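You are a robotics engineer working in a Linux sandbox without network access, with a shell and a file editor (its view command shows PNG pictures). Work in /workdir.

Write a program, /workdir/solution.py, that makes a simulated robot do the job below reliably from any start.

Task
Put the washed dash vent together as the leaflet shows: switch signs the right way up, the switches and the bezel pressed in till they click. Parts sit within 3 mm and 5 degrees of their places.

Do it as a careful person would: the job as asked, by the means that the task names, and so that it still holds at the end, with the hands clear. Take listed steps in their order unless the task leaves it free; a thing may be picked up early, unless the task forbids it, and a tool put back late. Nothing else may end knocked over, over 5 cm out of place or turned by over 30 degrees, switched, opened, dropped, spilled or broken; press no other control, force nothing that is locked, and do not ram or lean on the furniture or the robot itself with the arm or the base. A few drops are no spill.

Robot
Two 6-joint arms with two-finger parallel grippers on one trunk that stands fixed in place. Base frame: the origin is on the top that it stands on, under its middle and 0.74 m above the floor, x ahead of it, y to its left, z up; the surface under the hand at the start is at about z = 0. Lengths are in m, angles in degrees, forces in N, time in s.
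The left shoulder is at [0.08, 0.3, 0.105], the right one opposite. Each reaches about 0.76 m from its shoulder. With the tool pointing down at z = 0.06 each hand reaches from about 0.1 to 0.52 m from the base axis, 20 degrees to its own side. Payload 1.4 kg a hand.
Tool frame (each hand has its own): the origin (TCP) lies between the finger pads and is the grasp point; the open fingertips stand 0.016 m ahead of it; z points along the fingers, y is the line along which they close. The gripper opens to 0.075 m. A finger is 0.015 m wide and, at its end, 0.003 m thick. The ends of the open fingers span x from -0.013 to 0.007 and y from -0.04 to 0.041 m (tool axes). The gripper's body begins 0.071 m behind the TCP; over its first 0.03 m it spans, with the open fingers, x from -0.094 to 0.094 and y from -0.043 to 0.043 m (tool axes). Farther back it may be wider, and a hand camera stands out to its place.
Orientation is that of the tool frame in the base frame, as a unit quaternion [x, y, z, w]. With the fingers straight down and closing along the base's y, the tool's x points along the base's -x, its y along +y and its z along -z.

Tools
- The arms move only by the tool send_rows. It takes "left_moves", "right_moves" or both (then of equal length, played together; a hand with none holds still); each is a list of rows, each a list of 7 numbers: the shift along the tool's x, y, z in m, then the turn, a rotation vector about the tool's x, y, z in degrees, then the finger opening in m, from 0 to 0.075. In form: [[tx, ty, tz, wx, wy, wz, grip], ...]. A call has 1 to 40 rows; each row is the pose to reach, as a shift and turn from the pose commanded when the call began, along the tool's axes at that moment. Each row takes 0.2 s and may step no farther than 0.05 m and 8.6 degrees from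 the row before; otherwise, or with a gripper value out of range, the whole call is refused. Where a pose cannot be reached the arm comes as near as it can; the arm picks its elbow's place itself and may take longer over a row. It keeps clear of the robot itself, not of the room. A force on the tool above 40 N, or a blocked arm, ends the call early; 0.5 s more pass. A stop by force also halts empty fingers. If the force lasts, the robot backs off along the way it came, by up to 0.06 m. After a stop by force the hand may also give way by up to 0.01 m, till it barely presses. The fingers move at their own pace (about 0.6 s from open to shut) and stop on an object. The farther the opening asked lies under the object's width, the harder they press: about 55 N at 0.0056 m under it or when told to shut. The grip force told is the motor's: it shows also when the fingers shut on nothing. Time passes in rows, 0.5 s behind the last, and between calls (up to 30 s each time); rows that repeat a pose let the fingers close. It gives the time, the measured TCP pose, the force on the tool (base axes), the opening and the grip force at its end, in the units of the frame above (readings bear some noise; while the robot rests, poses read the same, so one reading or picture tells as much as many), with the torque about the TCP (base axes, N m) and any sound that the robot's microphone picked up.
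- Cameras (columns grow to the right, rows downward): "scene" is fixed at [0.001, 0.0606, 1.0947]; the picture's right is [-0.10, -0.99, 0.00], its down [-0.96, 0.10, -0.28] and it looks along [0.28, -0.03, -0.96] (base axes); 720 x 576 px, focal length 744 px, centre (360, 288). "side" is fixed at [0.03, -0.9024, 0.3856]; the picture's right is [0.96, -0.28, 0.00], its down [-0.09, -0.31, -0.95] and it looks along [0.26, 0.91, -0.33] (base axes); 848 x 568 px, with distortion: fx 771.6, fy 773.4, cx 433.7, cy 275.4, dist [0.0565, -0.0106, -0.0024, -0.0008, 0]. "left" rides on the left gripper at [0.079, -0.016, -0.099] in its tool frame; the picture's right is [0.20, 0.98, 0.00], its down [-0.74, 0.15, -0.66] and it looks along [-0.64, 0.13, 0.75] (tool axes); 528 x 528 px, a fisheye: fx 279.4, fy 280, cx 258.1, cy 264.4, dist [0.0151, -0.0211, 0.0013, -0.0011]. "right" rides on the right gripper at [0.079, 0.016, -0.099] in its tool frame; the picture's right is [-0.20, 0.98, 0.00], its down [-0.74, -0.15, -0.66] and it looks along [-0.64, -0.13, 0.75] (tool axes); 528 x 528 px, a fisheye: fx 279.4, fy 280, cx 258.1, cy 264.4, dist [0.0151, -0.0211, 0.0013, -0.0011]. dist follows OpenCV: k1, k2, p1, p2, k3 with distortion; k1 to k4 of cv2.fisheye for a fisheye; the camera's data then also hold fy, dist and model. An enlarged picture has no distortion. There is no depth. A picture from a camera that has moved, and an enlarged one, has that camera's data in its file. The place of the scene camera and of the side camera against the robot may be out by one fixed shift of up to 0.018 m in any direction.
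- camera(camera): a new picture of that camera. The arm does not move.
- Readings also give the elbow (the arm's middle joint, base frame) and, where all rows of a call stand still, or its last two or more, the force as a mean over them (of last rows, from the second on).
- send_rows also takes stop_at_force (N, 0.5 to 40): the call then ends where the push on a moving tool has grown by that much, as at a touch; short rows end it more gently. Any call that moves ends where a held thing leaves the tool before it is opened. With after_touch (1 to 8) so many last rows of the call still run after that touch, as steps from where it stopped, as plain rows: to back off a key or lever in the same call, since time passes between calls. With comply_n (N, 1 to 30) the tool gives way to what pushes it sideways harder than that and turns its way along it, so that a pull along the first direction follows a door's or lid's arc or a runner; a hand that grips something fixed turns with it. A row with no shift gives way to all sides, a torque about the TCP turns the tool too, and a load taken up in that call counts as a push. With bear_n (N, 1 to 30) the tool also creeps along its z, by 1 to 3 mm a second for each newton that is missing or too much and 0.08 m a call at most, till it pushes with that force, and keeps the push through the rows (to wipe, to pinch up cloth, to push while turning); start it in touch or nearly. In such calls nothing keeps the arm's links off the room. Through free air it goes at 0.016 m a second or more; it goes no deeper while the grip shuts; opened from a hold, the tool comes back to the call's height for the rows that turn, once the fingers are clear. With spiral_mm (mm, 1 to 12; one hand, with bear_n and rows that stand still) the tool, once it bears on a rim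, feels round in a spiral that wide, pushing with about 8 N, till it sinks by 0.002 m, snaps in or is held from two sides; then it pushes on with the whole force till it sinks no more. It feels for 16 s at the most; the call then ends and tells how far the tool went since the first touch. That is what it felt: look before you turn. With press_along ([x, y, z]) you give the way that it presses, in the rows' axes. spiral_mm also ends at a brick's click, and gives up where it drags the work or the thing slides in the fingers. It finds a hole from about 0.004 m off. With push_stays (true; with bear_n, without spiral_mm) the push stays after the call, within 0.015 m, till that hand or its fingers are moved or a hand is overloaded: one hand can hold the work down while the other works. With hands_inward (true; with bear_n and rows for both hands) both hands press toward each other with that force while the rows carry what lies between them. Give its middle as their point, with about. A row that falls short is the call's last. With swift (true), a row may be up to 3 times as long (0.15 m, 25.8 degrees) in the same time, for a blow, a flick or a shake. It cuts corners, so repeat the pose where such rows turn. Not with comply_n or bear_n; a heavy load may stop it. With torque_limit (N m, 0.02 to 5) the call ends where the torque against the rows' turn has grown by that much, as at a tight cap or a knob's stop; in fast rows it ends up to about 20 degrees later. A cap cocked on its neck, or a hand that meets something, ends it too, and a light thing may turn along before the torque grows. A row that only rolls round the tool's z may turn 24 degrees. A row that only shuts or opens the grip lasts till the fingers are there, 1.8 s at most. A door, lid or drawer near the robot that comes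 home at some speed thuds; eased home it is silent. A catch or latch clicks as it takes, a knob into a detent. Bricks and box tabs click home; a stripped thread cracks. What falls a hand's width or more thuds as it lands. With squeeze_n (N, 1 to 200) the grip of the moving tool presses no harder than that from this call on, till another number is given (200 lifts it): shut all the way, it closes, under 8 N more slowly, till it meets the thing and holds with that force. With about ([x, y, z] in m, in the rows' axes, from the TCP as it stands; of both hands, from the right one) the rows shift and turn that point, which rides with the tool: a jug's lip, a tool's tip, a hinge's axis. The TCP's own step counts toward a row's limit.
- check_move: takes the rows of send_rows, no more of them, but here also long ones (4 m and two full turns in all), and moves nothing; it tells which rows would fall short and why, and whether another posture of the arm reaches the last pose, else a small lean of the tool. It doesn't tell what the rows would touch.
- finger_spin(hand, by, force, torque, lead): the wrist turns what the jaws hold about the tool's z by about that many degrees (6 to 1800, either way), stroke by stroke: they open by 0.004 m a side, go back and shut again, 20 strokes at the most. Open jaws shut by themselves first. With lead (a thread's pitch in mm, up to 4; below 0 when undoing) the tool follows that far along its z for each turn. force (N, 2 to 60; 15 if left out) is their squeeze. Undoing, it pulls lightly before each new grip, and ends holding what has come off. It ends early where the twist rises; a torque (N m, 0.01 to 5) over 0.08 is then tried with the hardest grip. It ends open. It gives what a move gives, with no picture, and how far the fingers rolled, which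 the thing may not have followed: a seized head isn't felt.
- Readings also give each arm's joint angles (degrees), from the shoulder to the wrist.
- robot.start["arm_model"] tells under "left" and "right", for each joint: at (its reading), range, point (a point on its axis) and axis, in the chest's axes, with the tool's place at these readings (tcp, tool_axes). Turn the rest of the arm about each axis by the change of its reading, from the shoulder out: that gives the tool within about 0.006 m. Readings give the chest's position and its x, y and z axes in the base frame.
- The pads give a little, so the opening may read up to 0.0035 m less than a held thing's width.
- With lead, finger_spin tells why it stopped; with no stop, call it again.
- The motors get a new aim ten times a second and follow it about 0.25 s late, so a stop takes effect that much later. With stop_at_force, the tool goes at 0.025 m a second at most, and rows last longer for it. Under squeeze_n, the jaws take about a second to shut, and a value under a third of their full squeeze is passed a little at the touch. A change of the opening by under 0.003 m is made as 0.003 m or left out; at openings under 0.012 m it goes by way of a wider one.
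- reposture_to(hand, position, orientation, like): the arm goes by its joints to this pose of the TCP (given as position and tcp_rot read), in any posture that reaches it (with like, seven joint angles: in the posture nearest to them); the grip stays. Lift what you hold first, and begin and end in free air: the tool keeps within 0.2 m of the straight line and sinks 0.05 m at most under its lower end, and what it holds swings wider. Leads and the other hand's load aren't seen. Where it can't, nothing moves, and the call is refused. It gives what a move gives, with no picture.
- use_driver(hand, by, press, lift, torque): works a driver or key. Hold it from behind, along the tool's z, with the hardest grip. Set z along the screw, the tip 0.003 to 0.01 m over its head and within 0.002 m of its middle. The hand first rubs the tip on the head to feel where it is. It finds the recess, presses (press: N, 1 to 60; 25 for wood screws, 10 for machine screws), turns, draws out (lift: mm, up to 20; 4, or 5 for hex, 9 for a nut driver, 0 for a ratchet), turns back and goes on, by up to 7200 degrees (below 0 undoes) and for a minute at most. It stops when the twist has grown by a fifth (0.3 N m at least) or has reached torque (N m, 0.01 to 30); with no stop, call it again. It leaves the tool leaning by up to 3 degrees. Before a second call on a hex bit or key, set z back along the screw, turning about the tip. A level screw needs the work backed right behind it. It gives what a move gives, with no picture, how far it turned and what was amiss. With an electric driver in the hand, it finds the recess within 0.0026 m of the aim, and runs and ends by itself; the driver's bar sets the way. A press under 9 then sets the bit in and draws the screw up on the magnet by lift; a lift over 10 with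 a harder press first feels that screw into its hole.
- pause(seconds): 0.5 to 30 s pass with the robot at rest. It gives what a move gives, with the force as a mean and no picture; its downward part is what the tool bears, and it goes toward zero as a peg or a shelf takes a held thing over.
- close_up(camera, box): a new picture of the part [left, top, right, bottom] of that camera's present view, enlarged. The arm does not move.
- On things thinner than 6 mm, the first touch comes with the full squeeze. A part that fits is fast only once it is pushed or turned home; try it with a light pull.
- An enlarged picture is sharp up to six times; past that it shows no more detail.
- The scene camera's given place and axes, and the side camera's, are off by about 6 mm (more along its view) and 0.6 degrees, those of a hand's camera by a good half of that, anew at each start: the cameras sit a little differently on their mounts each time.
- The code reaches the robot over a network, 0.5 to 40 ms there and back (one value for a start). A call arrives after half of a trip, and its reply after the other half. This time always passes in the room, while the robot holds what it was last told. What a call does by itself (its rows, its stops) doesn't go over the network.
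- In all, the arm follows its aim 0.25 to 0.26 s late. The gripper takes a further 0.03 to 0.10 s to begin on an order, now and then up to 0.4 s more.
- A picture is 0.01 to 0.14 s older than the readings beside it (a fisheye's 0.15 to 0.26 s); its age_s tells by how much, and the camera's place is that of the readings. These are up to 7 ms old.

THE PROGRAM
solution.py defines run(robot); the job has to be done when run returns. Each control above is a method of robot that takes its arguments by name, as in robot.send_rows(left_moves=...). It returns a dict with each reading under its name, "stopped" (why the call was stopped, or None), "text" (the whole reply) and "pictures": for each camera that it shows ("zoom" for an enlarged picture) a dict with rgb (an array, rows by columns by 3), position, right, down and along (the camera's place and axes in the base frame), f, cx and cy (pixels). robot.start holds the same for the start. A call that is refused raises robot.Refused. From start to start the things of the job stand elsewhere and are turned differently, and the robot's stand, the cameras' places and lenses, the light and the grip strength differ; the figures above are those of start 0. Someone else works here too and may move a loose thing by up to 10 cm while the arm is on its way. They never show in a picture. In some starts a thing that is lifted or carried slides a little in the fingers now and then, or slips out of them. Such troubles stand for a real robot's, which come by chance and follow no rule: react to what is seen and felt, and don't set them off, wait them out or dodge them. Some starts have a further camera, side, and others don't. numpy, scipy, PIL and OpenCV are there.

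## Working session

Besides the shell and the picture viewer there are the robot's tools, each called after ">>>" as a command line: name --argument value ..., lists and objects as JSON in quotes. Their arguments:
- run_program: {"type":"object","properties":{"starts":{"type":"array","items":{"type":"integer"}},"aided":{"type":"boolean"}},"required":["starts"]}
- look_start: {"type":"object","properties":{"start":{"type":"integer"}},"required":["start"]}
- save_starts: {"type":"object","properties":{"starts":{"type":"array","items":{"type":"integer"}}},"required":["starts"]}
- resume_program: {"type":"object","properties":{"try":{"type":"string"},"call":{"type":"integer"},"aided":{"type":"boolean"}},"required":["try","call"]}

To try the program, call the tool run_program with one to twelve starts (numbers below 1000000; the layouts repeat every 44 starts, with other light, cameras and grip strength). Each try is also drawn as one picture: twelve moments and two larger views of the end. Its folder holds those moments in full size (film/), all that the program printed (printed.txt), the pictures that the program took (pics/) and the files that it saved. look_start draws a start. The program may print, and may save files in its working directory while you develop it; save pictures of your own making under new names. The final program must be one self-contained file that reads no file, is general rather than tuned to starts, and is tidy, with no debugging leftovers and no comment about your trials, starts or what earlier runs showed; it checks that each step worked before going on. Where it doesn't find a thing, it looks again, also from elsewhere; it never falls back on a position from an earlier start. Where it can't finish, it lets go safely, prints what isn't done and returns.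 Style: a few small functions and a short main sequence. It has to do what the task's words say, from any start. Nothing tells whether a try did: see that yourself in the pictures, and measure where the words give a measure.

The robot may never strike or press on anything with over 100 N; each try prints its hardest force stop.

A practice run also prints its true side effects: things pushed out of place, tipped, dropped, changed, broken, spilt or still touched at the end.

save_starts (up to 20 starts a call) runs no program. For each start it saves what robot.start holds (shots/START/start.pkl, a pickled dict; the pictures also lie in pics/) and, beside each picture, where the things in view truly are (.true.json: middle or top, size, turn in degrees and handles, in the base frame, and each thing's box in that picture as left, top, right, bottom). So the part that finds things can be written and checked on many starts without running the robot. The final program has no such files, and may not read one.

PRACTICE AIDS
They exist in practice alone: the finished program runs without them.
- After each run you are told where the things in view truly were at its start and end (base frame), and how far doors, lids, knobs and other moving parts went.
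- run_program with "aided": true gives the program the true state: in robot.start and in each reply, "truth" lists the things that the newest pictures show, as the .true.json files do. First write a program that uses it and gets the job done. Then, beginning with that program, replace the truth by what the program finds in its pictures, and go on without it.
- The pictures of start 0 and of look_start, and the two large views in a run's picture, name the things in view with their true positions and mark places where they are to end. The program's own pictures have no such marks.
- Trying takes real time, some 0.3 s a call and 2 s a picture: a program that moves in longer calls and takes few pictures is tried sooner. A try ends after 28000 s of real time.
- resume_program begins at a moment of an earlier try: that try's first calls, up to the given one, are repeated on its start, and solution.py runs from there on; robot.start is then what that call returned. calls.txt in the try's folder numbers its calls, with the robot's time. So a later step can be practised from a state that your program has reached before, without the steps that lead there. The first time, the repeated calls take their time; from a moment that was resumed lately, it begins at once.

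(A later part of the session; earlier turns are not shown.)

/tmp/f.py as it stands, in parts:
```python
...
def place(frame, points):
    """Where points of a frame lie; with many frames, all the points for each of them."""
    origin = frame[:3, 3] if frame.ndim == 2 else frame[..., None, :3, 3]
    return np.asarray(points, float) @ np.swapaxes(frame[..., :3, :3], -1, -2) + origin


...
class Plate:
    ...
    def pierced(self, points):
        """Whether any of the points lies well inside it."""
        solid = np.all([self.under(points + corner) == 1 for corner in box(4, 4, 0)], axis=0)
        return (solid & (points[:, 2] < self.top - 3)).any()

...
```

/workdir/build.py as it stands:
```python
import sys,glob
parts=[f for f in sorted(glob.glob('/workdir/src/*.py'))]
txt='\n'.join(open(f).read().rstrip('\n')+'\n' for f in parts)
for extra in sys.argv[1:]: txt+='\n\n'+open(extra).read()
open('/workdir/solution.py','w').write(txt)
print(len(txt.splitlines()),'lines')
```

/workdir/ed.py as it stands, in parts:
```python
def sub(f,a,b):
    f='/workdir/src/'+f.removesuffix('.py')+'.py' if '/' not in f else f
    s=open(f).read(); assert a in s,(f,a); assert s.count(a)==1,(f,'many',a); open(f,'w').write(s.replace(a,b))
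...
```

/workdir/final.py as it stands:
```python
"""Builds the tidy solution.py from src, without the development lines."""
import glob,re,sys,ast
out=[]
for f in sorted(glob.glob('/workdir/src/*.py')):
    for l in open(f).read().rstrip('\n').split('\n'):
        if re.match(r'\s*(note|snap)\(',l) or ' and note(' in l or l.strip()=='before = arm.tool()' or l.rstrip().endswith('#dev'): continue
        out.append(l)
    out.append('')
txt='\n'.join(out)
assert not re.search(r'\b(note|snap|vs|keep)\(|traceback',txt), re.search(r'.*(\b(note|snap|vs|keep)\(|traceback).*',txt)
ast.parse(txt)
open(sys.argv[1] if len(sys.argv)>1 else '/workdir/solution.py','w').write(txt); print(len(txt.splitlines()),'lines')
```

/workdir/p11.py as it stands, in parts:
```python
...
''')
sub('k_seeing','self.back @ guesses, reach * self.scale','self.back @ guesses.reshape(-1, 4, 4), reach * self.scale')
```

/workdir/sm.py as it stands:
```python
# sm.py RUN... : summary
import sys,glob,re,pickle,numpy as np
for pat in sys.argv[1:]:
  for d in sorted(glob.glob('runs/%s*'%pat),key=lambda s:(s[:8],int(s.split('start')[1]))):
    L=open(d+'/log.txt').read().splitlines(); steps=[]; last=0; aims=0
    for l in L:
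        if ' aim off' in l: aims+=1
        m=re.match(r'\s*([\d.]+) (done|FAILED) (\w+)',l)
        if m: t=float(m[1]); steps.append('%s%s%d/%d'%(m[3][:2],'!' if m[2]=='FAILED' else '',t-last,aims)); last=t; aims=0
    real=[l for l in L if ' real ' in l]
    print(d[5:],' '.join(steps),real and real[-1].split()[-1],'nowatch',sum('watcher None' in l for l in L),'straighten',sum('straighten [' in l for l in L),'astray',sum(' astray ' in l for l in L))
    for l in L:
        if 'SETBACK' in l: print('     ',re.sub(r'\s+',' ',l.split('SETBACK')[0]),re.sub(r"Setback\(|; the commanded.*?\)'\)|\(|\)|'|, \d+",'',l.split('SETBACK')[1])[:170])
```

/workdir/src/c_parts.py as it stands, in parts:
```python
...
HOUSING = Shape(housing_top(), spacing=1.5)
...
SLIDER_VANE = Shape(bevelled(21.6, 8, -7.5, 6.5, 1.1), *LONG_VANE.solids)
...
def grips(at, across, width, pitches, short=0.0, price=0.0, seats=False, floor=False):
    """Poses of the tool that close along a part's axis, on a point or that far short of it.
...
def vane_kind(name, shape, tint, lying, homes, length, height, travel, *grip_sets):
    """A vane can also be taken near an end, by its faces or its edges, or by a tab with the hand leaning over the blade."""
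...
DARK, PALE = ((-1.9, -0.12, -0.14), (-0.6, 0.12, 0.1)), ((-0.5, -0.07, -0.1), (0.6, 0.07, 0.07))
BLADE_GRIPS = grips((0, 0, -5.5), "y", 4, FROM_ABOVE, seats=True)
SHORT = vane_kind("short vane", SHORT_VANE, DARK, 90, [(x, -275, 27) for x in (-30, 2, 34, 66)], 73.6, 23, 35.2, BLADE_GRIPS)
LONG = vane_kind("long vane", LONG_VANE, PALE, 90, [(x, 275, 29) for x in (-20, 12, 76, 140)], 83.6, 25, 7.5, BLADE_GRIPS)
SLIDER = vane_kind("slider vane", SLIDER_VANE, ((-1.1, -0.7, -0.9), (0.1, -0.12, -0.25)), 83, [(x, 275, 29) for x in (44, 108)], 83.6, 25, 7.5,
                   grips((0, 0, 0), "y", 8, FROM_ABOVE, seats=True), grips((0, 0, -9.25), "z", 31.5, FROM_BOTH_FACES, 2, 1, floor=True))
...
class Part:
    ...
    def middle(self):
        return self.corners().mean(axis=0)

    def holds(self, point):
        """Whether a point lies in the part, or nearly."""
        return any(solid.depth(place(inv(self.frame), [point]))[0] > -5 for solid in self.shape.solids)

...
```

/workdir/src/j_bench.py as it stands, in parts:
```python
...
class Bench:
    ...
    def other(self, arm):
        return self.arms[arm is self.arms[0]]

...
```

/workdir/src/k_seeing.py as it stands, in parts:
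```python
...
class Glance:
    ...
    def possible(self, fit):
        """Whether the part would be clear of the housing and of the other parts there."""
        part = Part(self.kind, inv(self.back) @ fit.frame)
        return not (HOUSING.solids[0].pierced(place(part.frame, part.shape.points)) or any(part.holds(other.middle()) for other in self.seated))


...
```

```bash
cd /workdir && cat ed.py && cat x_r1.py && grep -n "def cell" -A6 src/b_shape.py && grep -n "self.cell" src/b_shape.py
```

```text
def sub(f,a,b):
    f='/workdir/src/'+f.removesuffix('.py')+'.py' if '/' not in f else f
    s=open(f).read(); assert a in s,(f,a); assert s.count(a)==1,(f,'many',a); open(f,'w').write(s.replace(a,b))
def between(f,a,b,new):
    f='/workdir/src/'+f.removesuffix('.py')+'.py' if '/' not in f else f
    s=open(f).read(); i=s.index(a); j=s.index(b,i) if b else len(s); open(f,'w').write(s[:i]+new+s[j:])
_run=run; _persist=persist
def persist(bench,action,*a,**k):
    r=_persist(bench,action,*a,**k)
    if action is install: note('done' if r else 'FAILED',a[0].name,a[1][:2,3],'real %.0f'%(time.time()-_t0)); keep(bench)
    return r
def run(robot): _run(Spy(robot))
42:    def cell(self, points):
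43-        return np.round((points - self.low) * 4).astype(np.int32)
44-
45-    def under(self, points):
46-        """What lies under each point: 0 nothing, 1 the plate, 2 a hole in it."""
47-        column, row = np.clip(self.cell(points[:, :2]), 0, np.array(self.solid.shape[::-1]) - 1).T
48-        return self.solid[row, column]
35:        self.solid = np.zeros(self.cell(np.max(outline, axis=0) + 1)[::-1], np.uint8)
39:            cv2.fillPoly(self.solid, [self.cell(np.array(ring))], 1 if number == 0 else 2)
47:        column, row = np.clip(self.cell(points[:, :2]), 0, np.array(self.solid.shape[::-1]) - 1).T
```

```bash
cd /workdir && cat > p17.py <<'EOF'
from ed import *
sub('b_shape','np.round((points - self.low) * 4).astype(np.int32)','np.round(np.clip(points - self.low, 0, 1000) * 4).astype(np.int32)')
sub('c_parts','''SLIDER = vane_kind("slider vane", SLIDER_VANE, ((-1.1, -0.7, -0.9), (0.1, -0.12, -0.25)), 83, [(x, 275, 29) for x in (44, 108)], 83.6, 25, 7.5,''',
 '''SLIDER = vane_kind("slider vane", SLIDER_VANE, BLUE, 83, [(x, 275, 29) for x in (44, 108)], 83.6, 25, 7.5,''')
sub('c_parts','''BLADE_GRIPS = grips(''','''BLUE = (-1.1, -0.7, -0.9), (0.1, -0.12, -0.25)
BLADE_GRIPS = grips(''')
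sub('k_seeing','''        return not (HOUSING.solids[0].pierced(place(part.frame, part.shape.points)) or any(part.holds(other.middle()) for other in self.seated))''',
'''        in_housing = HOUSING.solids[0].pierced(place(part.frame, part.shape.points))
        return not in_housing and not any(part.holds(other.middle()) for other in self.seated)''')
EOF
python3 p17.py && python3 build.py x_dev.py x_r1.py
```

```text
2097 lines
```

>>> run_program --starts '[82,158,81,84,87,98,99,100,102,103,104,106]' --aided true

```text
start 82: the program ran to its end; ended at 1263 s after 6725 calls; force stops 0; side effects: none; picture: runs/061_start82/film.png
truly, at the start (base frame, m): short vane middle [0.24, -0.245, 0.016], turned -90.0 degrees; short vane middle [0.272, -0.245, 0.016], turned -90.0 degrees; short vane middle [0.304, -0.245, 0.016], turned -90.0 degrees; short vane middle [0.336, -0.245, 0.016], turned -90.0 degrees; long vane middle [0.25, 0.305, 0.017], turned -90.0 degrees; long vane middle [0.282, 0.305, 0.017], turned -90.0 degrees; long vane middle [0.346, 0.305, 0.017], turned -90.0 degrees; long vane middle [0.41, 0.305, 0.017], turned -90.0 degrees; slider vane middle [0.498, 0.27, 0.004], turned -65.0 degrees; slider vane middle [0.091, 0.166, 0.004], turned 24.0 degrees; vent thumbwheel middle [0.259, -0.402, 0.015], turned -120.0 degrees; vent thumbwheel middle [0.506, -0.132, 0.015], turned 170.0 degrees; hazard switch middle [0.435, -0.245, 0.016], turned -90.0 degrees; demister switch middle [0.532, -0.366, 0.014], turned 52.0 degrees; lock switch middle [0.435, -0.193, 0.016], turned -90.0 degrees; vent bezel middle [0.414, 0.018, 0.009], turned 93.0 degrees
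truly, at the end (base frame, m): short vane middle [0.27, -0.018, 0.031], turned 180.0 degrees; short vane middle [0.27, 0.116, 0.031], turned 180.0 degrees; short vane middle [0.27, 0.078, 0.031], turned -180.0 degrees; short vane middle [0.27, -0.056, 0.031], turned -180.0 degrees; long vane middle [0.293, -0.037, 0.06], turned -90.0 degrees; long vane middle [0.247, -0.036, 0.06], turned -90.0 degrees; long vane middle [0.247, 0.097, 0.06], turned 90.0 degrees; long vane middle [0.293, 0.097, 0.06], turned -90.0 degrees; slider vane middle [0.27, 0.097, 0.063], turned 90.0 degrees; slider vane middle [0.27, -0.036, 0.063], turned 90.0 degrees; vent thumbwheel middle [0.27, 0.161, 0.062], turned -90.0 degrees; vent thumbwheel middle [0.27, -0.101, 0.062], turned 89.0 degrees; hazard switch middle [0.297, 0.03, 0.066], turned -90.0 degrees; demister switch middle [0.27, 0.03, 0.066], turned -90.0 degrees; lock switch middle [0.243, 0.03, 0.066], turned -90.0 degrees; vent bezel middle [0.27, 0.03, 0.066], turned 90.0 degrees
the vent is put together

start 158: the program ran to its end; ended at 1508 s after 9296 calls; force stops 0; side effects: none; picture: runs/061_start158/film.png
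truly, at the start (base frame, m): short vane middle [0.24, -0.245, 0.016], turned -90.0 degrees; short vane middle [0.272, -0.245, 0.016], turned -90.0 degrees; short vane middle [0.304, -0.245, 0.016], turned -90.0 degrees; short vane middle [0.336, -0.245, 0.016], turned -90.0 degrees; long vane middle [0.25, 0.305, 0.017], turned -90.0 degrees; long vane middle [0.282, 0.305, 0.017], turned -90.0 degrees; long vane middle [0.346, 0.305, 0.017], turned -90.0 degrees; long vane middle [0.41, 0.305, 0.017], turned -90.0 degrees; slider vane middle [0.046, 0.148, 0.004], turned 50.0 degrees; slider vane middle [0.489, 0.302, 0.004], turned -86.0 degrees; vent thumbwheel middle [0.449, -0.344, 0.015], turned -115.0 degrees; vent thumbwheel middle [0.088, -0.118, 0.015], turned -177.0 degrees; hazard switch middle [0.597, -0.154, 0.014], turned -2.0 degrees; demister switch middle [0.394, -0.372, 0.014], turned 92.0 degrees; lock switch middle [0.435, -0.193, 0.016], turned -90.0 degrees; vent bezel middle [0.434, 0.044, 0.009], turned -81.0 degrees
truly, at the end (base frame, m): short vane middle [0.269, -0.056, 0.031], turned -180.0 degrees; short vane middle [0.27, 0.116, 0.031], turned -180.0 degrees; short vane middle [0.271, -0.018, 0.031], turned -180.0 degrees; short vane middle [0.27, 0.078, 0.031], turned -180.0 degrees; long vane middle [0.293, 0.097, 0.06], turned -90.0 degrees; long vane middle [0.247, -0.037, 0.06], turned 90.0 degrees; long vane middle [0.293, -0.038, 0.06], turned 90.0 degrees; long vane middle [0.247, 0.096, 0.06], turned 90.0 degrees; slider vane middle [0.27, -0.037, 0.063], turned 90.0 degrees; slider vane middle [0.27, 0.096, 0.063], turned 90.0 degrees; vent thumbwheel middle [0.27, -0.101, 0.062], turned -91.0 degrees; vent thumbwheel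 middle [0.27, 0.161, 0.062], turned -89.0 degrees; hazard switch middle [0.297, 0.03, 0.066], turned -90.0 degrees; demister switch middle [0.27, 0.03, 0.066], turned -90.0 degrees; lock switch middle [0.243, 0.03, 0.066], turned -90.0 degrees; vent bezel middle [0.27, 0.03, 0.066], turned -90.0 degrees
setback: the slider vane is not where it was
setback: the slider vane is not where it was
setback: the thumbwheel doesn't go in
setback: the hazard switch is not where it was
setback: the hazard switch is not where it was
the vent is put together

start 81: the program ran to its end; ended at 1392 s after 5999 calls; force stops 0; side effects: none; picture: runs/061_start81/film.png
truly, at the start (base frame, m): short vane middle [0.24, -0.445, 0.016], turned -90.0 degrees; short vane middle [0.272, -0.445, 0.016], turned -90.0 degrees; short vane middle [0.304, -0.445, 0.016], turned -90.0 degrees; short vane middle [0.336, -0.445, 0.016], turned -90.0 degrees; long vane middle [0.25, 0.105, 0.017], turned -90.0 degrees; long vane middle [0.282, 0.105, 0.017], turned -90.0 degrees; long vane middle [0.346, 0.105, 0.017], turned -90.0 degrees; long vane middle [0.41, 0.105, 0.017], turned -90.0 degrees; slider vane middle [0.1, 0.106, 0.004], turned -142.0 degrees; slider vane middle [0.376, 0.191, 0.004], turned -163.0 degrees; vent thumbwheel middle [0.518, -0.224, 0.015], turned -155.0 degrees; vent thumbwheel middle [0.146, -0.125, 0.015], turned 112.0 degrees; hazard switch middle [0.553, -0.452, 0.014], turned -56.0 degrees; demister switch middle [0.61, -0.462, 0.014], turned 105.0 degrees; lock switch middle [0.521, -0.298, 0.014], turned -1.0 degrees; vent bezel middle [0.419, -0.162, 0.009], turned -88.0 degrees
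truly, at the end (base frame, m): short vane middle [0.269, -0.084, 0.031], turned 0.0 degrees; short vane middle [0.27, -0.122, 0.031], turned 0.0 degrees; short vane middle [0.27, -0.256, 0.031], turned 0.0 degrees; short vane middle [0.269, -0.218, 0.031], turned 0.0 degrees; long vane middle [0.247, -0.237, 0.06], turned -90.0 degrees; long vane middle [0.293, -0.237, 0.06], turned -90.0 degrees; long vane middle [0.247, -0.103, 0.06], turned -90.0 degrees; long vane middle [0.293, -0.104, 0.06], turned -90.0 degrees; slider vane middle [0.27, -0.237, 0.063], turned 90.0 degrees; slider vane middle [0.27, -0.104, 0.063], turned 90.0 degrees; vent thumbwheel middle [0.27, -0.301, 0.062], turned 91.0 degrees; vent thumbwheel middle [0.27, -0.04, 0.062], turned 90.0 degrees; hazard switch middle [0.297, -0.17, 0.066], turned -90.0 degrees; demister switch middle [0.27, -0.17, 0.066], turned -90.0 degrees; lock switch middle [0.243, -0.17, 0.066], turned -90.0 degrees; vent bezel middle [0.27, -0.17, 0.066], turned -90.0 degrees
setback: the slider vane is not where it was
the vent is put together

start 84: the program ran to its end; ended at 1396 s after 7182 calls; force stops 0; side effects: none; picture: runs/061_start84/film.png
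truly, at the start (base frame, m): short vane middle [0.24, -0.245, 0.016], turned -90.0 degrees; short vane middle [0.272, -0.245, 0.016], turned -90.0 degrees; short vane middle [0.304, -0.245, 0.016], turned -90.0 degrees; short vane middle [0.336, -0.245, 0.016], turned -90.0 degrees; long vane middle [0.25, 0.305, 0.017], turned -90.0 degrees; long vane middle [0.282, 0.305, 0.017], turned -90.0 degrees; long vane middle [0.346, 0.305, 0.017], turned -90.0 degrees; long vane middle [0.41, 0.305, 0.017], turned -90.0 degrees; slider vane middle [0.207, 0.223, 0.006], turned 163.0 degrees; slider vane middle [0.49, 0.261, 0.004], turned 172.0 degrees; vent thumbwheel middle [0.142, -0.153, 0.015], turned -70.0 degrees; vent thumbwheel middle [0.252, -0.15, 0.015], turned -60.0 degrees; hazard switch middle [0.489, -0.105, 0.014], turned -96.0 degrees; demister switch middle [0.573, -0.215, 0.014], turned -157.0 degrees; lock switch middle [0.522, -0.041, 0.014], turned -56.0 degrees; vent bezel middle [0.39, 0.065, 0.009], turned 85.0 degrees
truly, at the end (base frame, m): short vane middle [0.27, -0.018, 0.031], turned -180.0 degrees; short vane middle [0.27, 0.078, 0.031], turned 180.0 degrees; short vane middle [0.27, 0.116, 0.031], turned -180.0 degrees; short vane middle [0.27, -0.056, 0.031], turned 180.0 degrees; long vane middle [0.293, 0.096, 0.06], turned -90.0 degrees; long vane middle [0.247, 0.097, 0.06], turned -90.0 degrees; long vane middle [0.293, -0.038, 0.06], turned 90.0 degrees; long vane middle [0.247, -0.037, 0.06], turned 90.0 degrees; slider vane middle [0.27, -0.036, 0.063], turned 90.0 degrees; slider vane middle [0.27, 0.097, 0.063], turned 90.0 degrees; vent thumbwheel middle [0.27, -0.101, 0.062], turned -90.0 degrees; vent thumbwheel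 middle [0.27, 0.161, 0.062], turned -91.0 degrees; hazard switch middle [0.297, 0.03, 0.066], turned -90.0 degrees; demister switch middle [0.27, 0.03, 0.066], turned -90.0 degrees; lock switch middle [0.243, 0.03, 0.066], turned -90.0 degrees; vent bezel middle [0.27, 0.03, 0.066], turned 90.0 degrees
setback: the left hand has no room at the slider vane
setback: the slider vane is not where it was
the vent is put together

start 87: the program ran to its end; ended at 1798 s after 8363 calls; force stops 0; side effects: none; picture: runs/061_start87/film.png
truly, at the start (base frame, m): short vane middle [0.19, -0.095, 0.016], turned -90.0 degrees; short vane middle [0.222, -0.095, 0.016], turned -90.0 degrees; short vane middle [0.254, -0.095, 0.016], turned -90.0 degrees; short vane middle [0.286, -0.095, 0.016], turned -90.0 degrees; long vane middle [0.2, 0.455, 0.017], turned -90.0 degrees; long vane middle [0.232, 0.455, 0.017], turned -90.0 degrees; long vane middle [0.296, 0.455, 0.017], turned -90.0 degrees; long vane middle [0.36, 0.455, 0.017], turned -90.0 degrees; slider vane middle [0.454, 0.438, 0.004], turned 87.0 degrees; slider vane middle [0.328, 0.455, 0.02], turned -90.0 degrees; vent thumbwheel middle [-0.006, 0.115, 0.015], turned -83.0 degrees; vent thumbwheel middle [0.046, 0.104, 0.015], turned 176.0 degrees; hazard switch middle [0.344, -0.221, 0.014], turned 10.0 degrees; demister switch middle [0.35, -0.281, 0.014], turned -150.0 degrees; lock switch middle [0.385, -0.043, 0.016], turned -90.0 degrees; vent bezel middle [0.376, 0.18, 0.009], turned -89.0 degrees
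truly, at the end (base frame, m): short vane middle [0.22, 0.228, 0.031], turned 0.0 degrees; short vane middle [0.219, 0.266, 0.031], turned 0.0 degrees; short vane middle [0.22, 0.132, 0.031], turned 0.0 degrees; short vane middle [0.22, 0.094, 0.031], turned 0.0 degrees; long vane middle [0.197, 0.113, 0.06], turned 90.0 degrees; long vane middle [0.197, 0.247, 0.06], turned 90.0 degrees; long vane middle [0.243, 0.114, 0.06], turned 90.0 degrees; long vane middle [0.243, 0.247, 0.06], turned 90.0 degrees; slider vane middle [0.22, 0.114, 0.063], turned 90.0 degrees; slider vane middle [0.22, 0.247, 0.063], turned 90.0 degrees; vent thumbwheel middle [0.22, 0.311, 0.062], turned -90.0 degrees; vent thumbwheel middle [0.22, 0.049, 0.062], turned 90.0 degrees; hazard switch middle [0.247, 0.18, 0.066], turned -90.0 degrees; demister switch middle [0.22, 0.18, 0.066], turned -90.0 degrees; lock switch middle [0.193, 0.18, 0.066], turned -90.0 degrees; vent bezel middle [0.22, 0.18, 0.066], turned -90.0 degrees
setback: the right hand missed the slider vane
setback: the left camera doesn't make out the housing and the racks
setback: the thumbwheel is not where it was
setback: the thumbwheel doesn't go in
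setback: the thumbwheel doesn't go in
setback: the demister switch doesn't go in
the vent is put together

start 98: the program ran to its end; ended at 1341 s after 7218 calls; force stops 0; side effects: none; picture: runs/061_start98/film.png
truly, at the start (base frame, m): short vane middle [0.24, -0.245, 0.016], turned -90.0 degrees; short vane middle [0.272, -0.245, 0.016], turned -90.0 degrees; short vane middle [0.304, -0.245, 0.016], turned -90.0 degrees; short vane middle [0.336, -0.245, 0.016], turned -90.0 degrees; long vane middle [0.25, 0.305, 0.017], turned -90.0 degrees; long vane middle [0.282, 0.305, 0.017], turned -90.0 degrees; long vane middle [0.346, 0.305, 0.017], turned -90.0 degrees; long vane middle [0.41, 0.305, 0.017], turned -90.0 degrees; slider vane middle [0.518, 0.302, 0.004], turned -49.0 degrees; slider vane middle [0.097, 0.1, 0.004], turned 108.0 degrees; vent thumbwheel middle [0.121, -0.172, 0.015], turned -50.0 degrees; vent thumbwheel middle [0.071, -0.121, 0.015], turned 63.0 degrees; hazard switch middle [0.435, -0.245, 0.016], turned -90.0 degrees; demister switch middle [0.24, -0.366, 0.014], turned -56.0 degrees; lock switch middle [0.308, -0.152, 0.014], turned -18.0 degrees; vent bezel middle [0.463, 0.07, 0.009], turned -92.0 degrees
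truly, at the end (base frame, m): short vane middle [0.269, 0.116, 0.031], turned 180.0 degrees; short vane middle [0.27, -0.018, 0.031], turned -180.0 degrees; short vane middle [0.27, -0.056, 0.031], turned 0.0 degrees; short vane middle [0.27, 0.078, 0.031], turned 180.0 degrees; long vane middle [0.293, -0.038, 0.06], turned -90.0 degrees; long vane middle [0.247, 0.097, 0.06], turned 90.0 degrees; long vane middle [0.247, -0.038, 0.06], turned -90.0 degrees; long vane middle [0.293, 0.096, 0.06], turned -90.0 degrees; slider vane middle [0.27, 0.096, 0.063], turned 90.0 degrees; slider vane middle [0.27, -0.036, 0.063], turned 90.0 degrees; vent thumbwheel middle [0.27, -0.101, 0.062], turned -90.0 degrees; vent thumbwheel middle [0.27, 0.161, 0.062], turned 90.0 degrees; hazard switch middle [0.297, 0.03, 0.066], turned -90.0 degrees; demister switch middle [0.27, 0.03, 0.066], turned -90.0 degrees; lock switch middle [0.243, 0.03, 0.066], turned -90.0 degrees; vent bezel middle [0.27, 0.03, 0.066], turned -90.0 degrees
the vent is put together

start 99: the program ran to its end; ended at 1241 s after 6362 calls; force stops 0; side effects: none; picture: runs/061_start99/film.png
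truly, at the start (base frame, m): short vane middle [0.24, -0.245, 0.016], turned -90.0 degrees; short vane middle [0.272, -0.245, 0.016], turned -90.0 degrees; short vane middle [0.304, -0.245, 0.016], turned -90.0 degrees; short vane middle [0.336, -0.245, 0.016], turned -90.0 degrees; long vane middle [0.25, 0.305, 0.017], turned -90.0 degrees; long vane middle [0.282, 0.305, 0.017], turned -90.0 degrees; long vane middle [0.346, 0.305, 0.017], turned -90.0 degrees; long vane middle [0.41, 0.305, 0.017], turned -90.0 degrees; slider vane middle [0.363, 0.439, 0.004], turned 76.0 degrees; slider vane middle [0.378, 0.305, 0.02], turned -90.0 degrees; vent thumbwheel middle [0.585, -0.249, 0.015], turned 40.0 degrees; vent thumbwheel middle [0.569, -0.32, 0.015], turned -71.0 degrees; hazard switch middle [0.512, -0.175, 0.014], turned 67.0 degrees; demister switch middle [0.435, -0.297, 0.016], turned -90.0 degrees; lock switch middle [0.426, -0.13, 0.014], turned 119.0 degrees; vent bezel middle [0.428, 0.068, 0.009], turned -78.0 degrees
truly, at the end (base frame, m): short vane middle [0.269, 0.078, 0.031], turned 180.0 degrees; short vane middle [0.27, 0.116, 0.031], turned -180.0 degrees; short vane middle [0.27, -0.018, 0.031], turned -180.0 degrees; short vane middle [0.27, -0.056, 0.031], turned 0.0 degrees; long vane middle [0.293, -0.038, 0.06], turned -90.0 degrees; long vane middle [0.247, 0.096, 0.06], turned -90.0 degrees; long vane middle [0.293, 0.097, 0.06], turned -90.0 degrees; long vane middle [0.247, -0.038, 0.06], turned -90.0 degrees; slider vane middle [0.27, -0.036, 0.063], turned 90.0 degrees; slider vane middle [0.27, 0.097, 0.063], turned 90.0 degrees; vent thumbwheel middle [0.27, -0.102, 0.062], turned -90.0 degrees; vent thumbwheel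 middle [0.27, 0.161, 0.062], turned -90.0 degrees; hazard switch middle [0.297, 0.03, 0.066], turned -90.0 degrees; demister switch middle [0.27, 0.03, 0.066], turned -90.0 degrees; lock switch middle [0.243, 0.03, 0.066], turned -90.0 degrees; vent bezel middle [0.27, 0.03, 0.066], turned -90.0 degrees
setback: the thumbwheel is not where it was
the vent is put together

start 100: the program ran to its end; ended at 1194 s after 5337 calls; force stops 0; side effects: none; picture: runs/061_start100/film.png
truly, at the start (base frame, m): short vane middle [0.24, -0.145, 0.016], turned -90.0 degrees; short vane middle [0.272, -0.145, 0.016], turned -90.0 degrees; short vane middle [0.304, -0.145, 0.016], turned -90.0 degrees; short vane middle [0.336, -0.145, 0.016], turned -90.0 degrees; long vane middle [0.25, 0.405, 0.017], turned -90.0 degrees; long vane middle [0.282, 0.405, 0.017], turned -90.0 degrees; long vane middle [0.346, 0.405, 0.017], turned -90.0 degrees; long vane middle [0.41, 0.405, 0.017], turned -90.0 degrees; slider vane middle [0.14, 0.459, 0.004], turned 63.0 degrees; slider vane middle [0.526, 0.221, 0.004], turned 89.0 degrees; vent thumbwheel middle [0.203, 0.053, 0.015], turned 161.0 degrees; vent thumbwheel middle [0.34, 0.027, 0.015], turned 0.0 degrees; hazard switch middle [0.503, -0.117, 0.014], turned 2.0 degrees; demister switch middle [0.427, -0.242, 0.014], turned -74.0 degrees; lock switch middle [0.42, -0.033, 0.014], turned -48.0 degrees; vent bezel middle [0.438, 0.163, 0.009], turned -83.0 degrees
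truly, at the end (base frame, m): short vane middle [0.271, 0.216, 0.031], turned 0.0 degrees; short vane middle [0.269, 0.082, 0.031], turned 0.0 degrees; short vane middle [0.271, 0.178, 0.031], turned 0.0 degrees; short vane middle [0.27, 0.044, 0.031], turned -180.0 degrees; long vane middle [0.293, 0.198, 0.06], turned 90.0 degrees; long vane middle [0.247, 0.197, 0.06], turned 90.0 degrees; long vane middle [0.247, 0.064, 0.06], turned 90.0 degrees; long vane middle [0.293, 0.062, 0.06], turned 90.0 degrees; slider vane middle [0.27, 0.197, 0.063], turned 90.0 degrees; slider vane middle [0.27, 0.064, 0.063], turned 90.0 degrees; vent thumbwheel middle [0.27, -0.001, 0.062], turned 90.0 degrees; vent thumbwheel middle [0.27, 0.262, 0.062], turned 90.0 degrees; hazard switch middle [0.297, 0.13, 0.066], turned -90.0 degrees; demister switch middle [0.27, 0.13, 0.066], turned -90.0 degrees; lock switch middle [0.243, 0.13, 0.066], turned -90.0 degrees; vent bezel middle [0.27, 0.13, 0.066], turned -90.0 degrees
setback: the left hand doesn't get to the slider vane
setback: the right arm fell short (None)
setback: the thumbwheel is not where it was
setback: the left hand has no room at the thumbwheel
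the vent is put together

start 102: the program ran to its end; ended at 1152 s after 6523 calls; force stops 0; side effects: none; picture: runs/061_start102/film.png
truly, at the start (base frame, m): short vane middle [0.24, -0.345, 0.016], turned -90.0 degrees; short vane middle [0.272, -0.345, 0.016], turned -90.0 degrees; short vane middle [0.304, -0.345, 0.016], turned -90.0 degrees; short vane middle [0.336, -0.345, 0.016], turned -90.0 degrees; long vane middle [0.25, 0.205, 0.017], turned -90.0 degrees; long vane middle [0.282, 0.205, 0.017], turned -90.0 degrees; long vane middle [0.346, 0.205, 0.017], turned -90.0 degrees; long vane middle [0.41, 0.205, 0.017], turned -90.0 degrees; slider vane middle [0.49, 0.221, 0.004], turned -83.0 degrees; slider vane middle [0.147, 0.141, 0.004], turned -67.0 degrees; vent thumbwheel middle [0.196, -0.156, 0.015], turned 138.0 degrees; vent thumbwheel middle [0.32, -0.462, 0.015], turned -41.0 degrees; hazard switch middle [0.435, -0.345, 0.016], turned -90.0 degrees; demister switch middle [0.547, -0.401, 0.014], turned -164.0 degrees; lock switch middle [0.489, -0.293, 0.011], turned -110.0 degrees; vent bezel middle [0.425, -0.052, 0.009], turned 94.0 degrees
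truly, at the end (base frame, m): short vane middle [0.27, 0.016, 0.031], turned 0.0 degrees; short vane middle [0.27, -0.022, 0.031], turned 180.0 degrees; short vane middle [0.27, -0.118, 0.031], turned 0.0 degrees; short vane middle [0.27, -0.156, 0.031], turned 0.0 degrees; long vane middle [0.247, -0.136, 0.06], turned -90.0 degrees; long vane middle [0.293, -0.137, 0.06], turned -90.0 degrees; long vane middle [0.247, -0.003, 0.06], turned -90.0 degrees; long vane middle [0.293, -0.004, 0.06], turned -90.0 degrees; slider vane middle [0.27, -0.136, 0.063], turned 90.0 degrees; slider vane middle [0.27, -0.003, 0.063], turned 90.0 degrees; vent thumbwheel middle [0.27, -0.201, 0.062], turned 90.0 degrees; vent thumbwheel middle [0.27, 0.06, 0.062], turned -90.0 degrees; hazard switch middle [0.297, -0.07, 0.066], turned -90.0 degrees; demister switch middle [0.27, -0.07, 0.066], turned -90.0 degrees; lock switch middle [0.243, -0.07, 0.066], turned -90.0 degrees; vent bezel middle [0.27, -0.07, 0.066], turned 90.0 degrees
setback: the thumbwheel is not where it was
setback: the lock switch doesn't lie as it did
the vent is put together

start 103: the program ran to its end; ended at 1187 s after 7014 calls; force stops 0; side effects: none; picture: runs/061_start103/film.png
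truly, at the start (base frame, m): short vane middle [0.24, -0.245, 0.016], turned -90.0 degrees; short vane middle [0.272, -0.245, 0.016], turned -90.0 degrees; short vane middle [0.304, -0.245, 0.016], turned -90.0 degrees; short vane middle [0.336, -0.245, 0.016], turned -90.0 degrees; long vane middle [0.25, 0.305, 0.017], turned -90.0 degrees; long vane middle [0.282, 0.305, 0.017], turned -90.0 degrees; long vane middle [0.346, 0.305, 0.017], turned -90.0 degrees; long vane middle [0.41, 0.305, 0.017], turned -90.0 degrees; slider vane middle [0.157, -0.051, 0.004], turned -37.0 degrees; slider vane middle [0.307, 0.401, 0.004], turned 146.0 degrees; vent thumbwheel middle [0.057, -0.121, 0.015], turned -22.0 degrees; vent thumbwheel middle [0.329, -0.15, 0.015], turned -24.0 degrees; hazard switch middle [0.479, -0.214, 0.014], turned 160.0 degrees; demister switch middle [0.449, -0.399, 0.014], turned 164.0 degrees; lock switch middle [0.435, -0.193, 0.016], turned -90.0 degrees; vent bezel middle [0.429, 0.055, 0.009], turned -89.0 degrees
truly, at the end (base frame, m): short vane middle [0.27, -0.018, 0.031], turned 180.0 degrees; short vane middle [0.27, 0.116, 0.031], turned -180.0 degrees; short vane middle [0.27, 0.078, 0.031], turned 180.0 degrees; short vane middle [0.271, -0.056, 0.031], turned -180.0 degrees; long vane middle [0.293, 0.097, 0.06], turned -90.0 degrees; long vane middle [0.247, 0.096, 0.06], turned -90.0 degrees; long vane middle [0.247, -0.037, 0.06], turned 90.0 degrees; long vane middle [0.293, -0.037, 0.06], turned 90.0 degrees; slider vane middle [0.27, 0.098, 0.063], turned 90.0 degrees; slider vane middle [0.27, -0.037, 0.063], turned 90.0 degrees; vent thumbwheel middle [0.27, -0.101, 0.062], turned -91.0 degrees; vent thumbwheel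 middle [0.27, 0.161, 0.062], turned -89.0 degrees; hazard switch middle [0.297, 0.03, 0.066], turned -90.0 degrees; demister switch middle [0.27, 0.03, 0.066], turned -90.0 degrees; lock switch middle [0.243, 0.03, 0.066], turned -90.0 degrees; vent bezel middle [0.27, 0.03, 0.066], turned -90.0 degrees
setback: the left hand has no room at the slider vane
the vent is put together

start 104: the program ran to its end; ended at 1128 s after 8734 calls; force stops 0; side effects: none; picture: runs/061_start104/film.png
truly, at the start (base frame, m): short vane middle [0.19, -0.345, 0.016], turned -90.0 degrees; short vane middle [0.222, -0.345, 0.016], turned -90.0 degrees; short vane middle [0.254, -0.345, 0.016], turned -90.0 degrees; short vane middle [0.286, -0.345, 0.016], turned -90.0 degrees; long vane middle [0.2, 0.205, 0.017], turned -90.0 degrees; long vane middle [0.232, 0.205, 0.017], turned -90.0 degrees; long vane middle [0.296, 0.205, 0.017], turned -90.0 degrees; long vane middle [0.36, 0.205, 0.017], turned -90.0 degrees; slider vane middle [0.146, 0.185, 0.017], turned 51.0 degrees; slider vane middle [0.446, 0.093, 0.004], turned 172.0 degrees; vent thumbwheel middle [0.251, -0.251, 0.018], turned -163.0 degrees; vent thumbwheel middle [0.102, -0.067, 0.015], turned -88.0 degrees; hazard switch middle [0.465, -0.317, 0.014], turned 164.0 degrees; demister switch middle [0.488, -0.422, 0.014], turned 109.0 degrees; lock switch middle [0.385, -0.293, 0.016], turned -90.0 degrees; vent bezel middle [0.411, -0.103, 0.009], turned -83.0 degrees
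truly, at the end (base frame, m): short vane middle [0.221, -0.118, 0.031], turned 0.0 degrees; short vane middle [0.219, -0.156, 0.031], turned 0.0 degrees; short vane middle [0.22, 0.016, 0.031], turned 0.0 degrees; short vane middle [0.22, -0.022, 0.031], turned 180.0 degrees; long vane middle [0.243, -0.136, 0.06], turned -90.0 degrees; long vane middle [0.197, -0.137, 0.06], turned -90.0 degrees; long vane middle [0.197, -0.004, 0.06], turned -90.0 degrees; long vane middle [0.243, -0.003, 0.06], turned -90.0 degrees; slider vane middle [0.22, -0.137, 0.063], turned 90.0 degrees; slider vane middle [0.22, -0.004, 0.063], turned 90.0 degrees; vent thumbwheel middle [0.22, 0.061, 0.062], turned -90.0 degrees; vent thumbwheel middle [0.22, -0.202, 0.062], turned -90.0 degrees; hazard switch middle [0.247, -0.07, 0.066], turned -90.0 degrees; demister switch middle [0.22, -0.07, 0.066], turned -90.0 degrees; lock switch middle [0.193, -0.07, 0.066], turned -90.0 degrees; vent bezel middle [0.22, -0.07, 0.066], turned -90.0 degrees
the vent is put together

start 106: the program ran to its end; ended at 1500 s after 6915 calls; force stops 0; side effects: none; picture: runs/061_start106/film.png
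truly, at the start (base frame, m): short vane middle [0.24, -0.245, 0.016], turned -90.0 degrees; short vane middle [0.272, -0.245, 0.016], turned -90.0 degrees; short vane middle [0.304, -0.245, 0.016], turned -90.0 degrees; short vane middle [0.336, -0.245, 0.016], turned -90.0 degrees; long vane middle [0.25, 0.305, 0.017], turned -90.0 degrees; long vane middle [0.282, 0.305, 0.017], turned -90.0 degrees; long vane middle [0.346, 0.305, 0.017], turned -90.0 degrees; long vane middle [0.41, 0.305, 0.017], turned -90.0 degrees; slider vane middle [0.274, 0.22, 0.004], turned 3.0 degrees; slider vane middle [0.451, 0.28, 0.004], turned 89.0 degrees; vent thumbwheel middle [0.12, -0.091, 0.015], turned -71.0 degrees; vent thumbwheel middle [0.526, -0.22, 0.015], turned -73.0 degrees; hazard switch middle [0.435, -0.245, 0.016], turned -90.0 degrees; demister switch middle [0.578, -0.292, 0.014], turned -13.0 degrees; lock switch middle [0.577, -0.225, 0.014], turned 111.0 degrees; vent bezel middle [0.43, 0.015, 0.009], turned -82.0 degrees
truly, at the end (base frame, m): short vane middle [0.27, 0.116, 0.031], turned -180.0 degrees; short vane middle [0.27, 0.078, 0.031], turned 180.0 degrees; short vane middle [0.27, -0.018, 0.031], turned 0.0 degrees; short vane middle [0.27, -0.056, 0.031], turned -180.0 degrees; long vane middle [0.247, -0.036, 0.06], turned -90.0 degrees; long vane middle [0.293, 0.096, 0.06], turned -90.0 degrees; long vane middle [0.293, -0.038, 0.06], turned -90.0 degrees; long vane middle [0.247, 0.097, 0.06], turned 90.0 degrees; slider vane middle [0.27, 0.097, 0.063], turned 90.0 degrees; slider vane middle [0.27, -0.038, 0.063], turned 90.0 degrees; vent thumbwheel middle [0.27, 0.161, 0.062], turned -89.0 degrees; vent thumbwheel middle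 [0.27, -0.102, 0.062], turned -90.0 degrees; hazard switch middle [0.297, 0.03, 0.066], turned -90.0 degrees; demister switch middle [0.27, 0.03, 0.066], turned -90.0 degrees; lock switch middle [0.243, 0.03, 0.066], turned -90.0 degrees; vent bezel middle [0.27, 0.03, 0.066], turned -90.0 degrees
setback: the left hand has no room at the slider vane
setback: the left arm was stopped (stopped in row 3 (left hand): the held thing left the tool; the commanded pose is now the measured one)
setback: the slider vane is not where it was
the vent is put together
```

```bash
cd /workdir && python3 final.py && cp solution.py bak/final_061.py && python3 sm.py 061
```

```text
1971 lines
061_start81 sh113/5 sh60/3 sh66/3 sh61/3 sl151/3 sl108/3 lo63/3 lo74/3 lo84/3 lo78/3 th66/4 th38/4 ha61/4 de174/4 lo114/4 sl3/0 sl2/0 be59/4 sl2/0 sl2/0 1873 nowatch 1 straighten 0 astray 1
       340.5   the slider vane is not where it was [persist, install, advance, sight]
061_start82 sh109/3 sh78/3 sh79/3 sh56/3 sl112/6 sl135/8 lo65/3 lo64/3 lo68/3 lo77/3 th67/4 th47/4 ha54/4 de95/4 lo61/4 sl13/0 sl2/0 be63/4 sl2/0 sl2/0 1850 nowatch 1 straighten 1 astray 0
061_start84 sh116/3 sh98/6 sh87/3 sh60/3 sl124/3 sl171/3 lo84/3 lo66/3 lo66/3 lo66/3 th62/5 th72/4 ha60/4 de94/4 lo59/4 sl13/0 sl2/0 be73/4 sl3/0 sl2/0 2006 nowatch 0 straighten 1 astray 0
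       499.6   the left hand has no room at the slider vane [advance, push, come_to, stance]
       537.6   the slider vane is not where it was [persist, install, advance, sight]
061_start87 sh135/3 sh102/3 sh78/3 sh70/3 sl95/6 sl147/3 lo62/3 lo50/3 lo66/3 lo68/3 th94/4 th288/28 ha142/4 de253/24 lo53/4 sl3/0 sl2/0 be60/4 sl3/0 sl2/0 2560 nowatch 2 straighten 2 astray 1
       525.9   the right hand missed the slider vane [install, advance, hand_over, close_on]
       906.1   "the left camera doesnt make out the housing and the racks" [pick, come_to, visit, locate]
       991.5   the thumbwheel is not where it was [persist, install, advance, sight]
      1183.3   "the thumbwheel doesnt go in" [install, advance, fit_in, feel_in]
      1224.5   "the thumbwheel doesnt go in" [install, advance, fit_in, feel_in]
      1536.5   "the demister switch doesnt go in" [install, advance, fit_in, feel_in]
061_start98 sh128/3 sh95/5 sh82/3 sh76/3 sl99/3 sl104/3 lo66/3 lo74/3 lo80/3 lo79/4 th88/4 th67/4 ha64/5 de75/4 lo65/4 sl13/0 sl2/0 be64/4 sl3/0 sl2/0 1891 nowatch 0 straighten 0 astray 0
061_start99 sh114/3 sh83/3 sh74/3 sh61/3 sl62/3 sl104/3 lo64/3 lo59/3 lo65/3 lo67/3 th55/4 th107/4 ha115/5 de57/4 lo58/4 sl13/0 sl2/0 be61/4 sl2/0 sl2/0 1750 nowatch 0 straighten 1 astray 0
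       830.1   the thumbwheel is not where it was [advance, pick, come_to, sight]
061_start100 sh111/3 sh54/3 sh52/3 sh64/4 sl131/3 sl103/8 lo67/3 lo56/3 lo54/3 lo56/3 th88/4 th44/4 ha71/4 de81/4 lo82/4 sl2/0 sl2/0 be57/4 sl2/0 sl2/0 1676 nowatch 1 straighten 0 astray 0
       315.9   "the left hand doesnt get to the slider vane" [install, advance, pick, come_to]
       635.4   the right arm fell short None [visit, park, go, travel]
       754.2   the thumbwheel is not where it was [persist, install, advance, sight]
       802.1   the left hand has no room at the thumbwheel [advance, pick, come_to, stance]
061_start102 sh103/3 sh60/3 sh57/3 sh58/3 sl110/3 sl92/3 lo57/3 lo52/3 lo72/6 lo73/3 th56/4 th50/4 ha50/4 de84/4 lo100/4 sl2/0 sl2/0 be56/4 sl2/0 sl2/0 1691 nowatch 2 straighten 1 astray 0
       738.7   the thumbwheel is not where it was [persist, install, advance, sight]
      1021.0   "the lock switch doesnt lie as it did" [advance, pick, come_to, sight]
061_start103 sh103/3 sh63/3 sh51/3 sh55/3 sl107/3 sl136/3 lo92/12 lo50/3 lo54/3 lo63/3 th58/4 th46/4 ha86/4 de73/5 lo56/4 sl13/0 sl2/0 be60/4 sl2/0 sl2/0 1801 nowatch 0 straighten 1 astray 0
       409.1   the left hand has no room at the slider vane [advance, pick, come_to, stance]
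061_start104 sh97/3 sh55/3 sh78/6 sh64/3 sl122/3 sl93/3 lo62/3 lo58/3 lo78/3 lo65/3 th39/4 th50/4 ha55/4 de84/4 lo50/4 sl2/0 sl2/0 be55/4 sl2/0 sl2/0 1826 nowatch 1 straighten 1 astray 0
061_start106 sh132/3 sh93/3 sh75/3 sh65/3 sl220/3 sl128/3 lo79/3 lo59/3 lo64/3 lo94/3 th70/4 th43/4 ha64/4 de110/4 lo103/4 sl14/0 sl2/0 be65/4 sl3/0 sl2/0 2075 nowatch 0 straighten 0 astray 0
       390.5   the left hand has no room at the slider vane [advance, pick, come_to, stance]
       409.1   the left arm was stopped stopped in row 3 left hand: the held thing left the tool [advance, pick, rise, glide]
       449.9   the slider vane is not where it was [persist, install, advance, sight]
061_start158 sh100/3 sh59/3 sh49/3 sh51/3 sl102/3 sl292/6 lo77/5 lo54/3 lo54/3 lo64/3 th130/14 th48/4 ha179/4 de100/4 lo56/4 sl13/0 sl2/0 be57/4 sl2/0 sl2/0 2364 nowatch 0 straighten 1 astray 0
       395.1   the slider vane is not where it was [advance, push, come_to, sight]
       440.0   the slider vane is not where it was [advance, push, come_to, sight]
       977.0   "the thumbwheel doesnt go in" [install, advance, fit_in, feel_in]
      1093.3   the hazard switch is not where it was [advance, pick, come_to, sight]
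      1126.2   the hazard switch is not where it was [persist, install, advance, sight]
```

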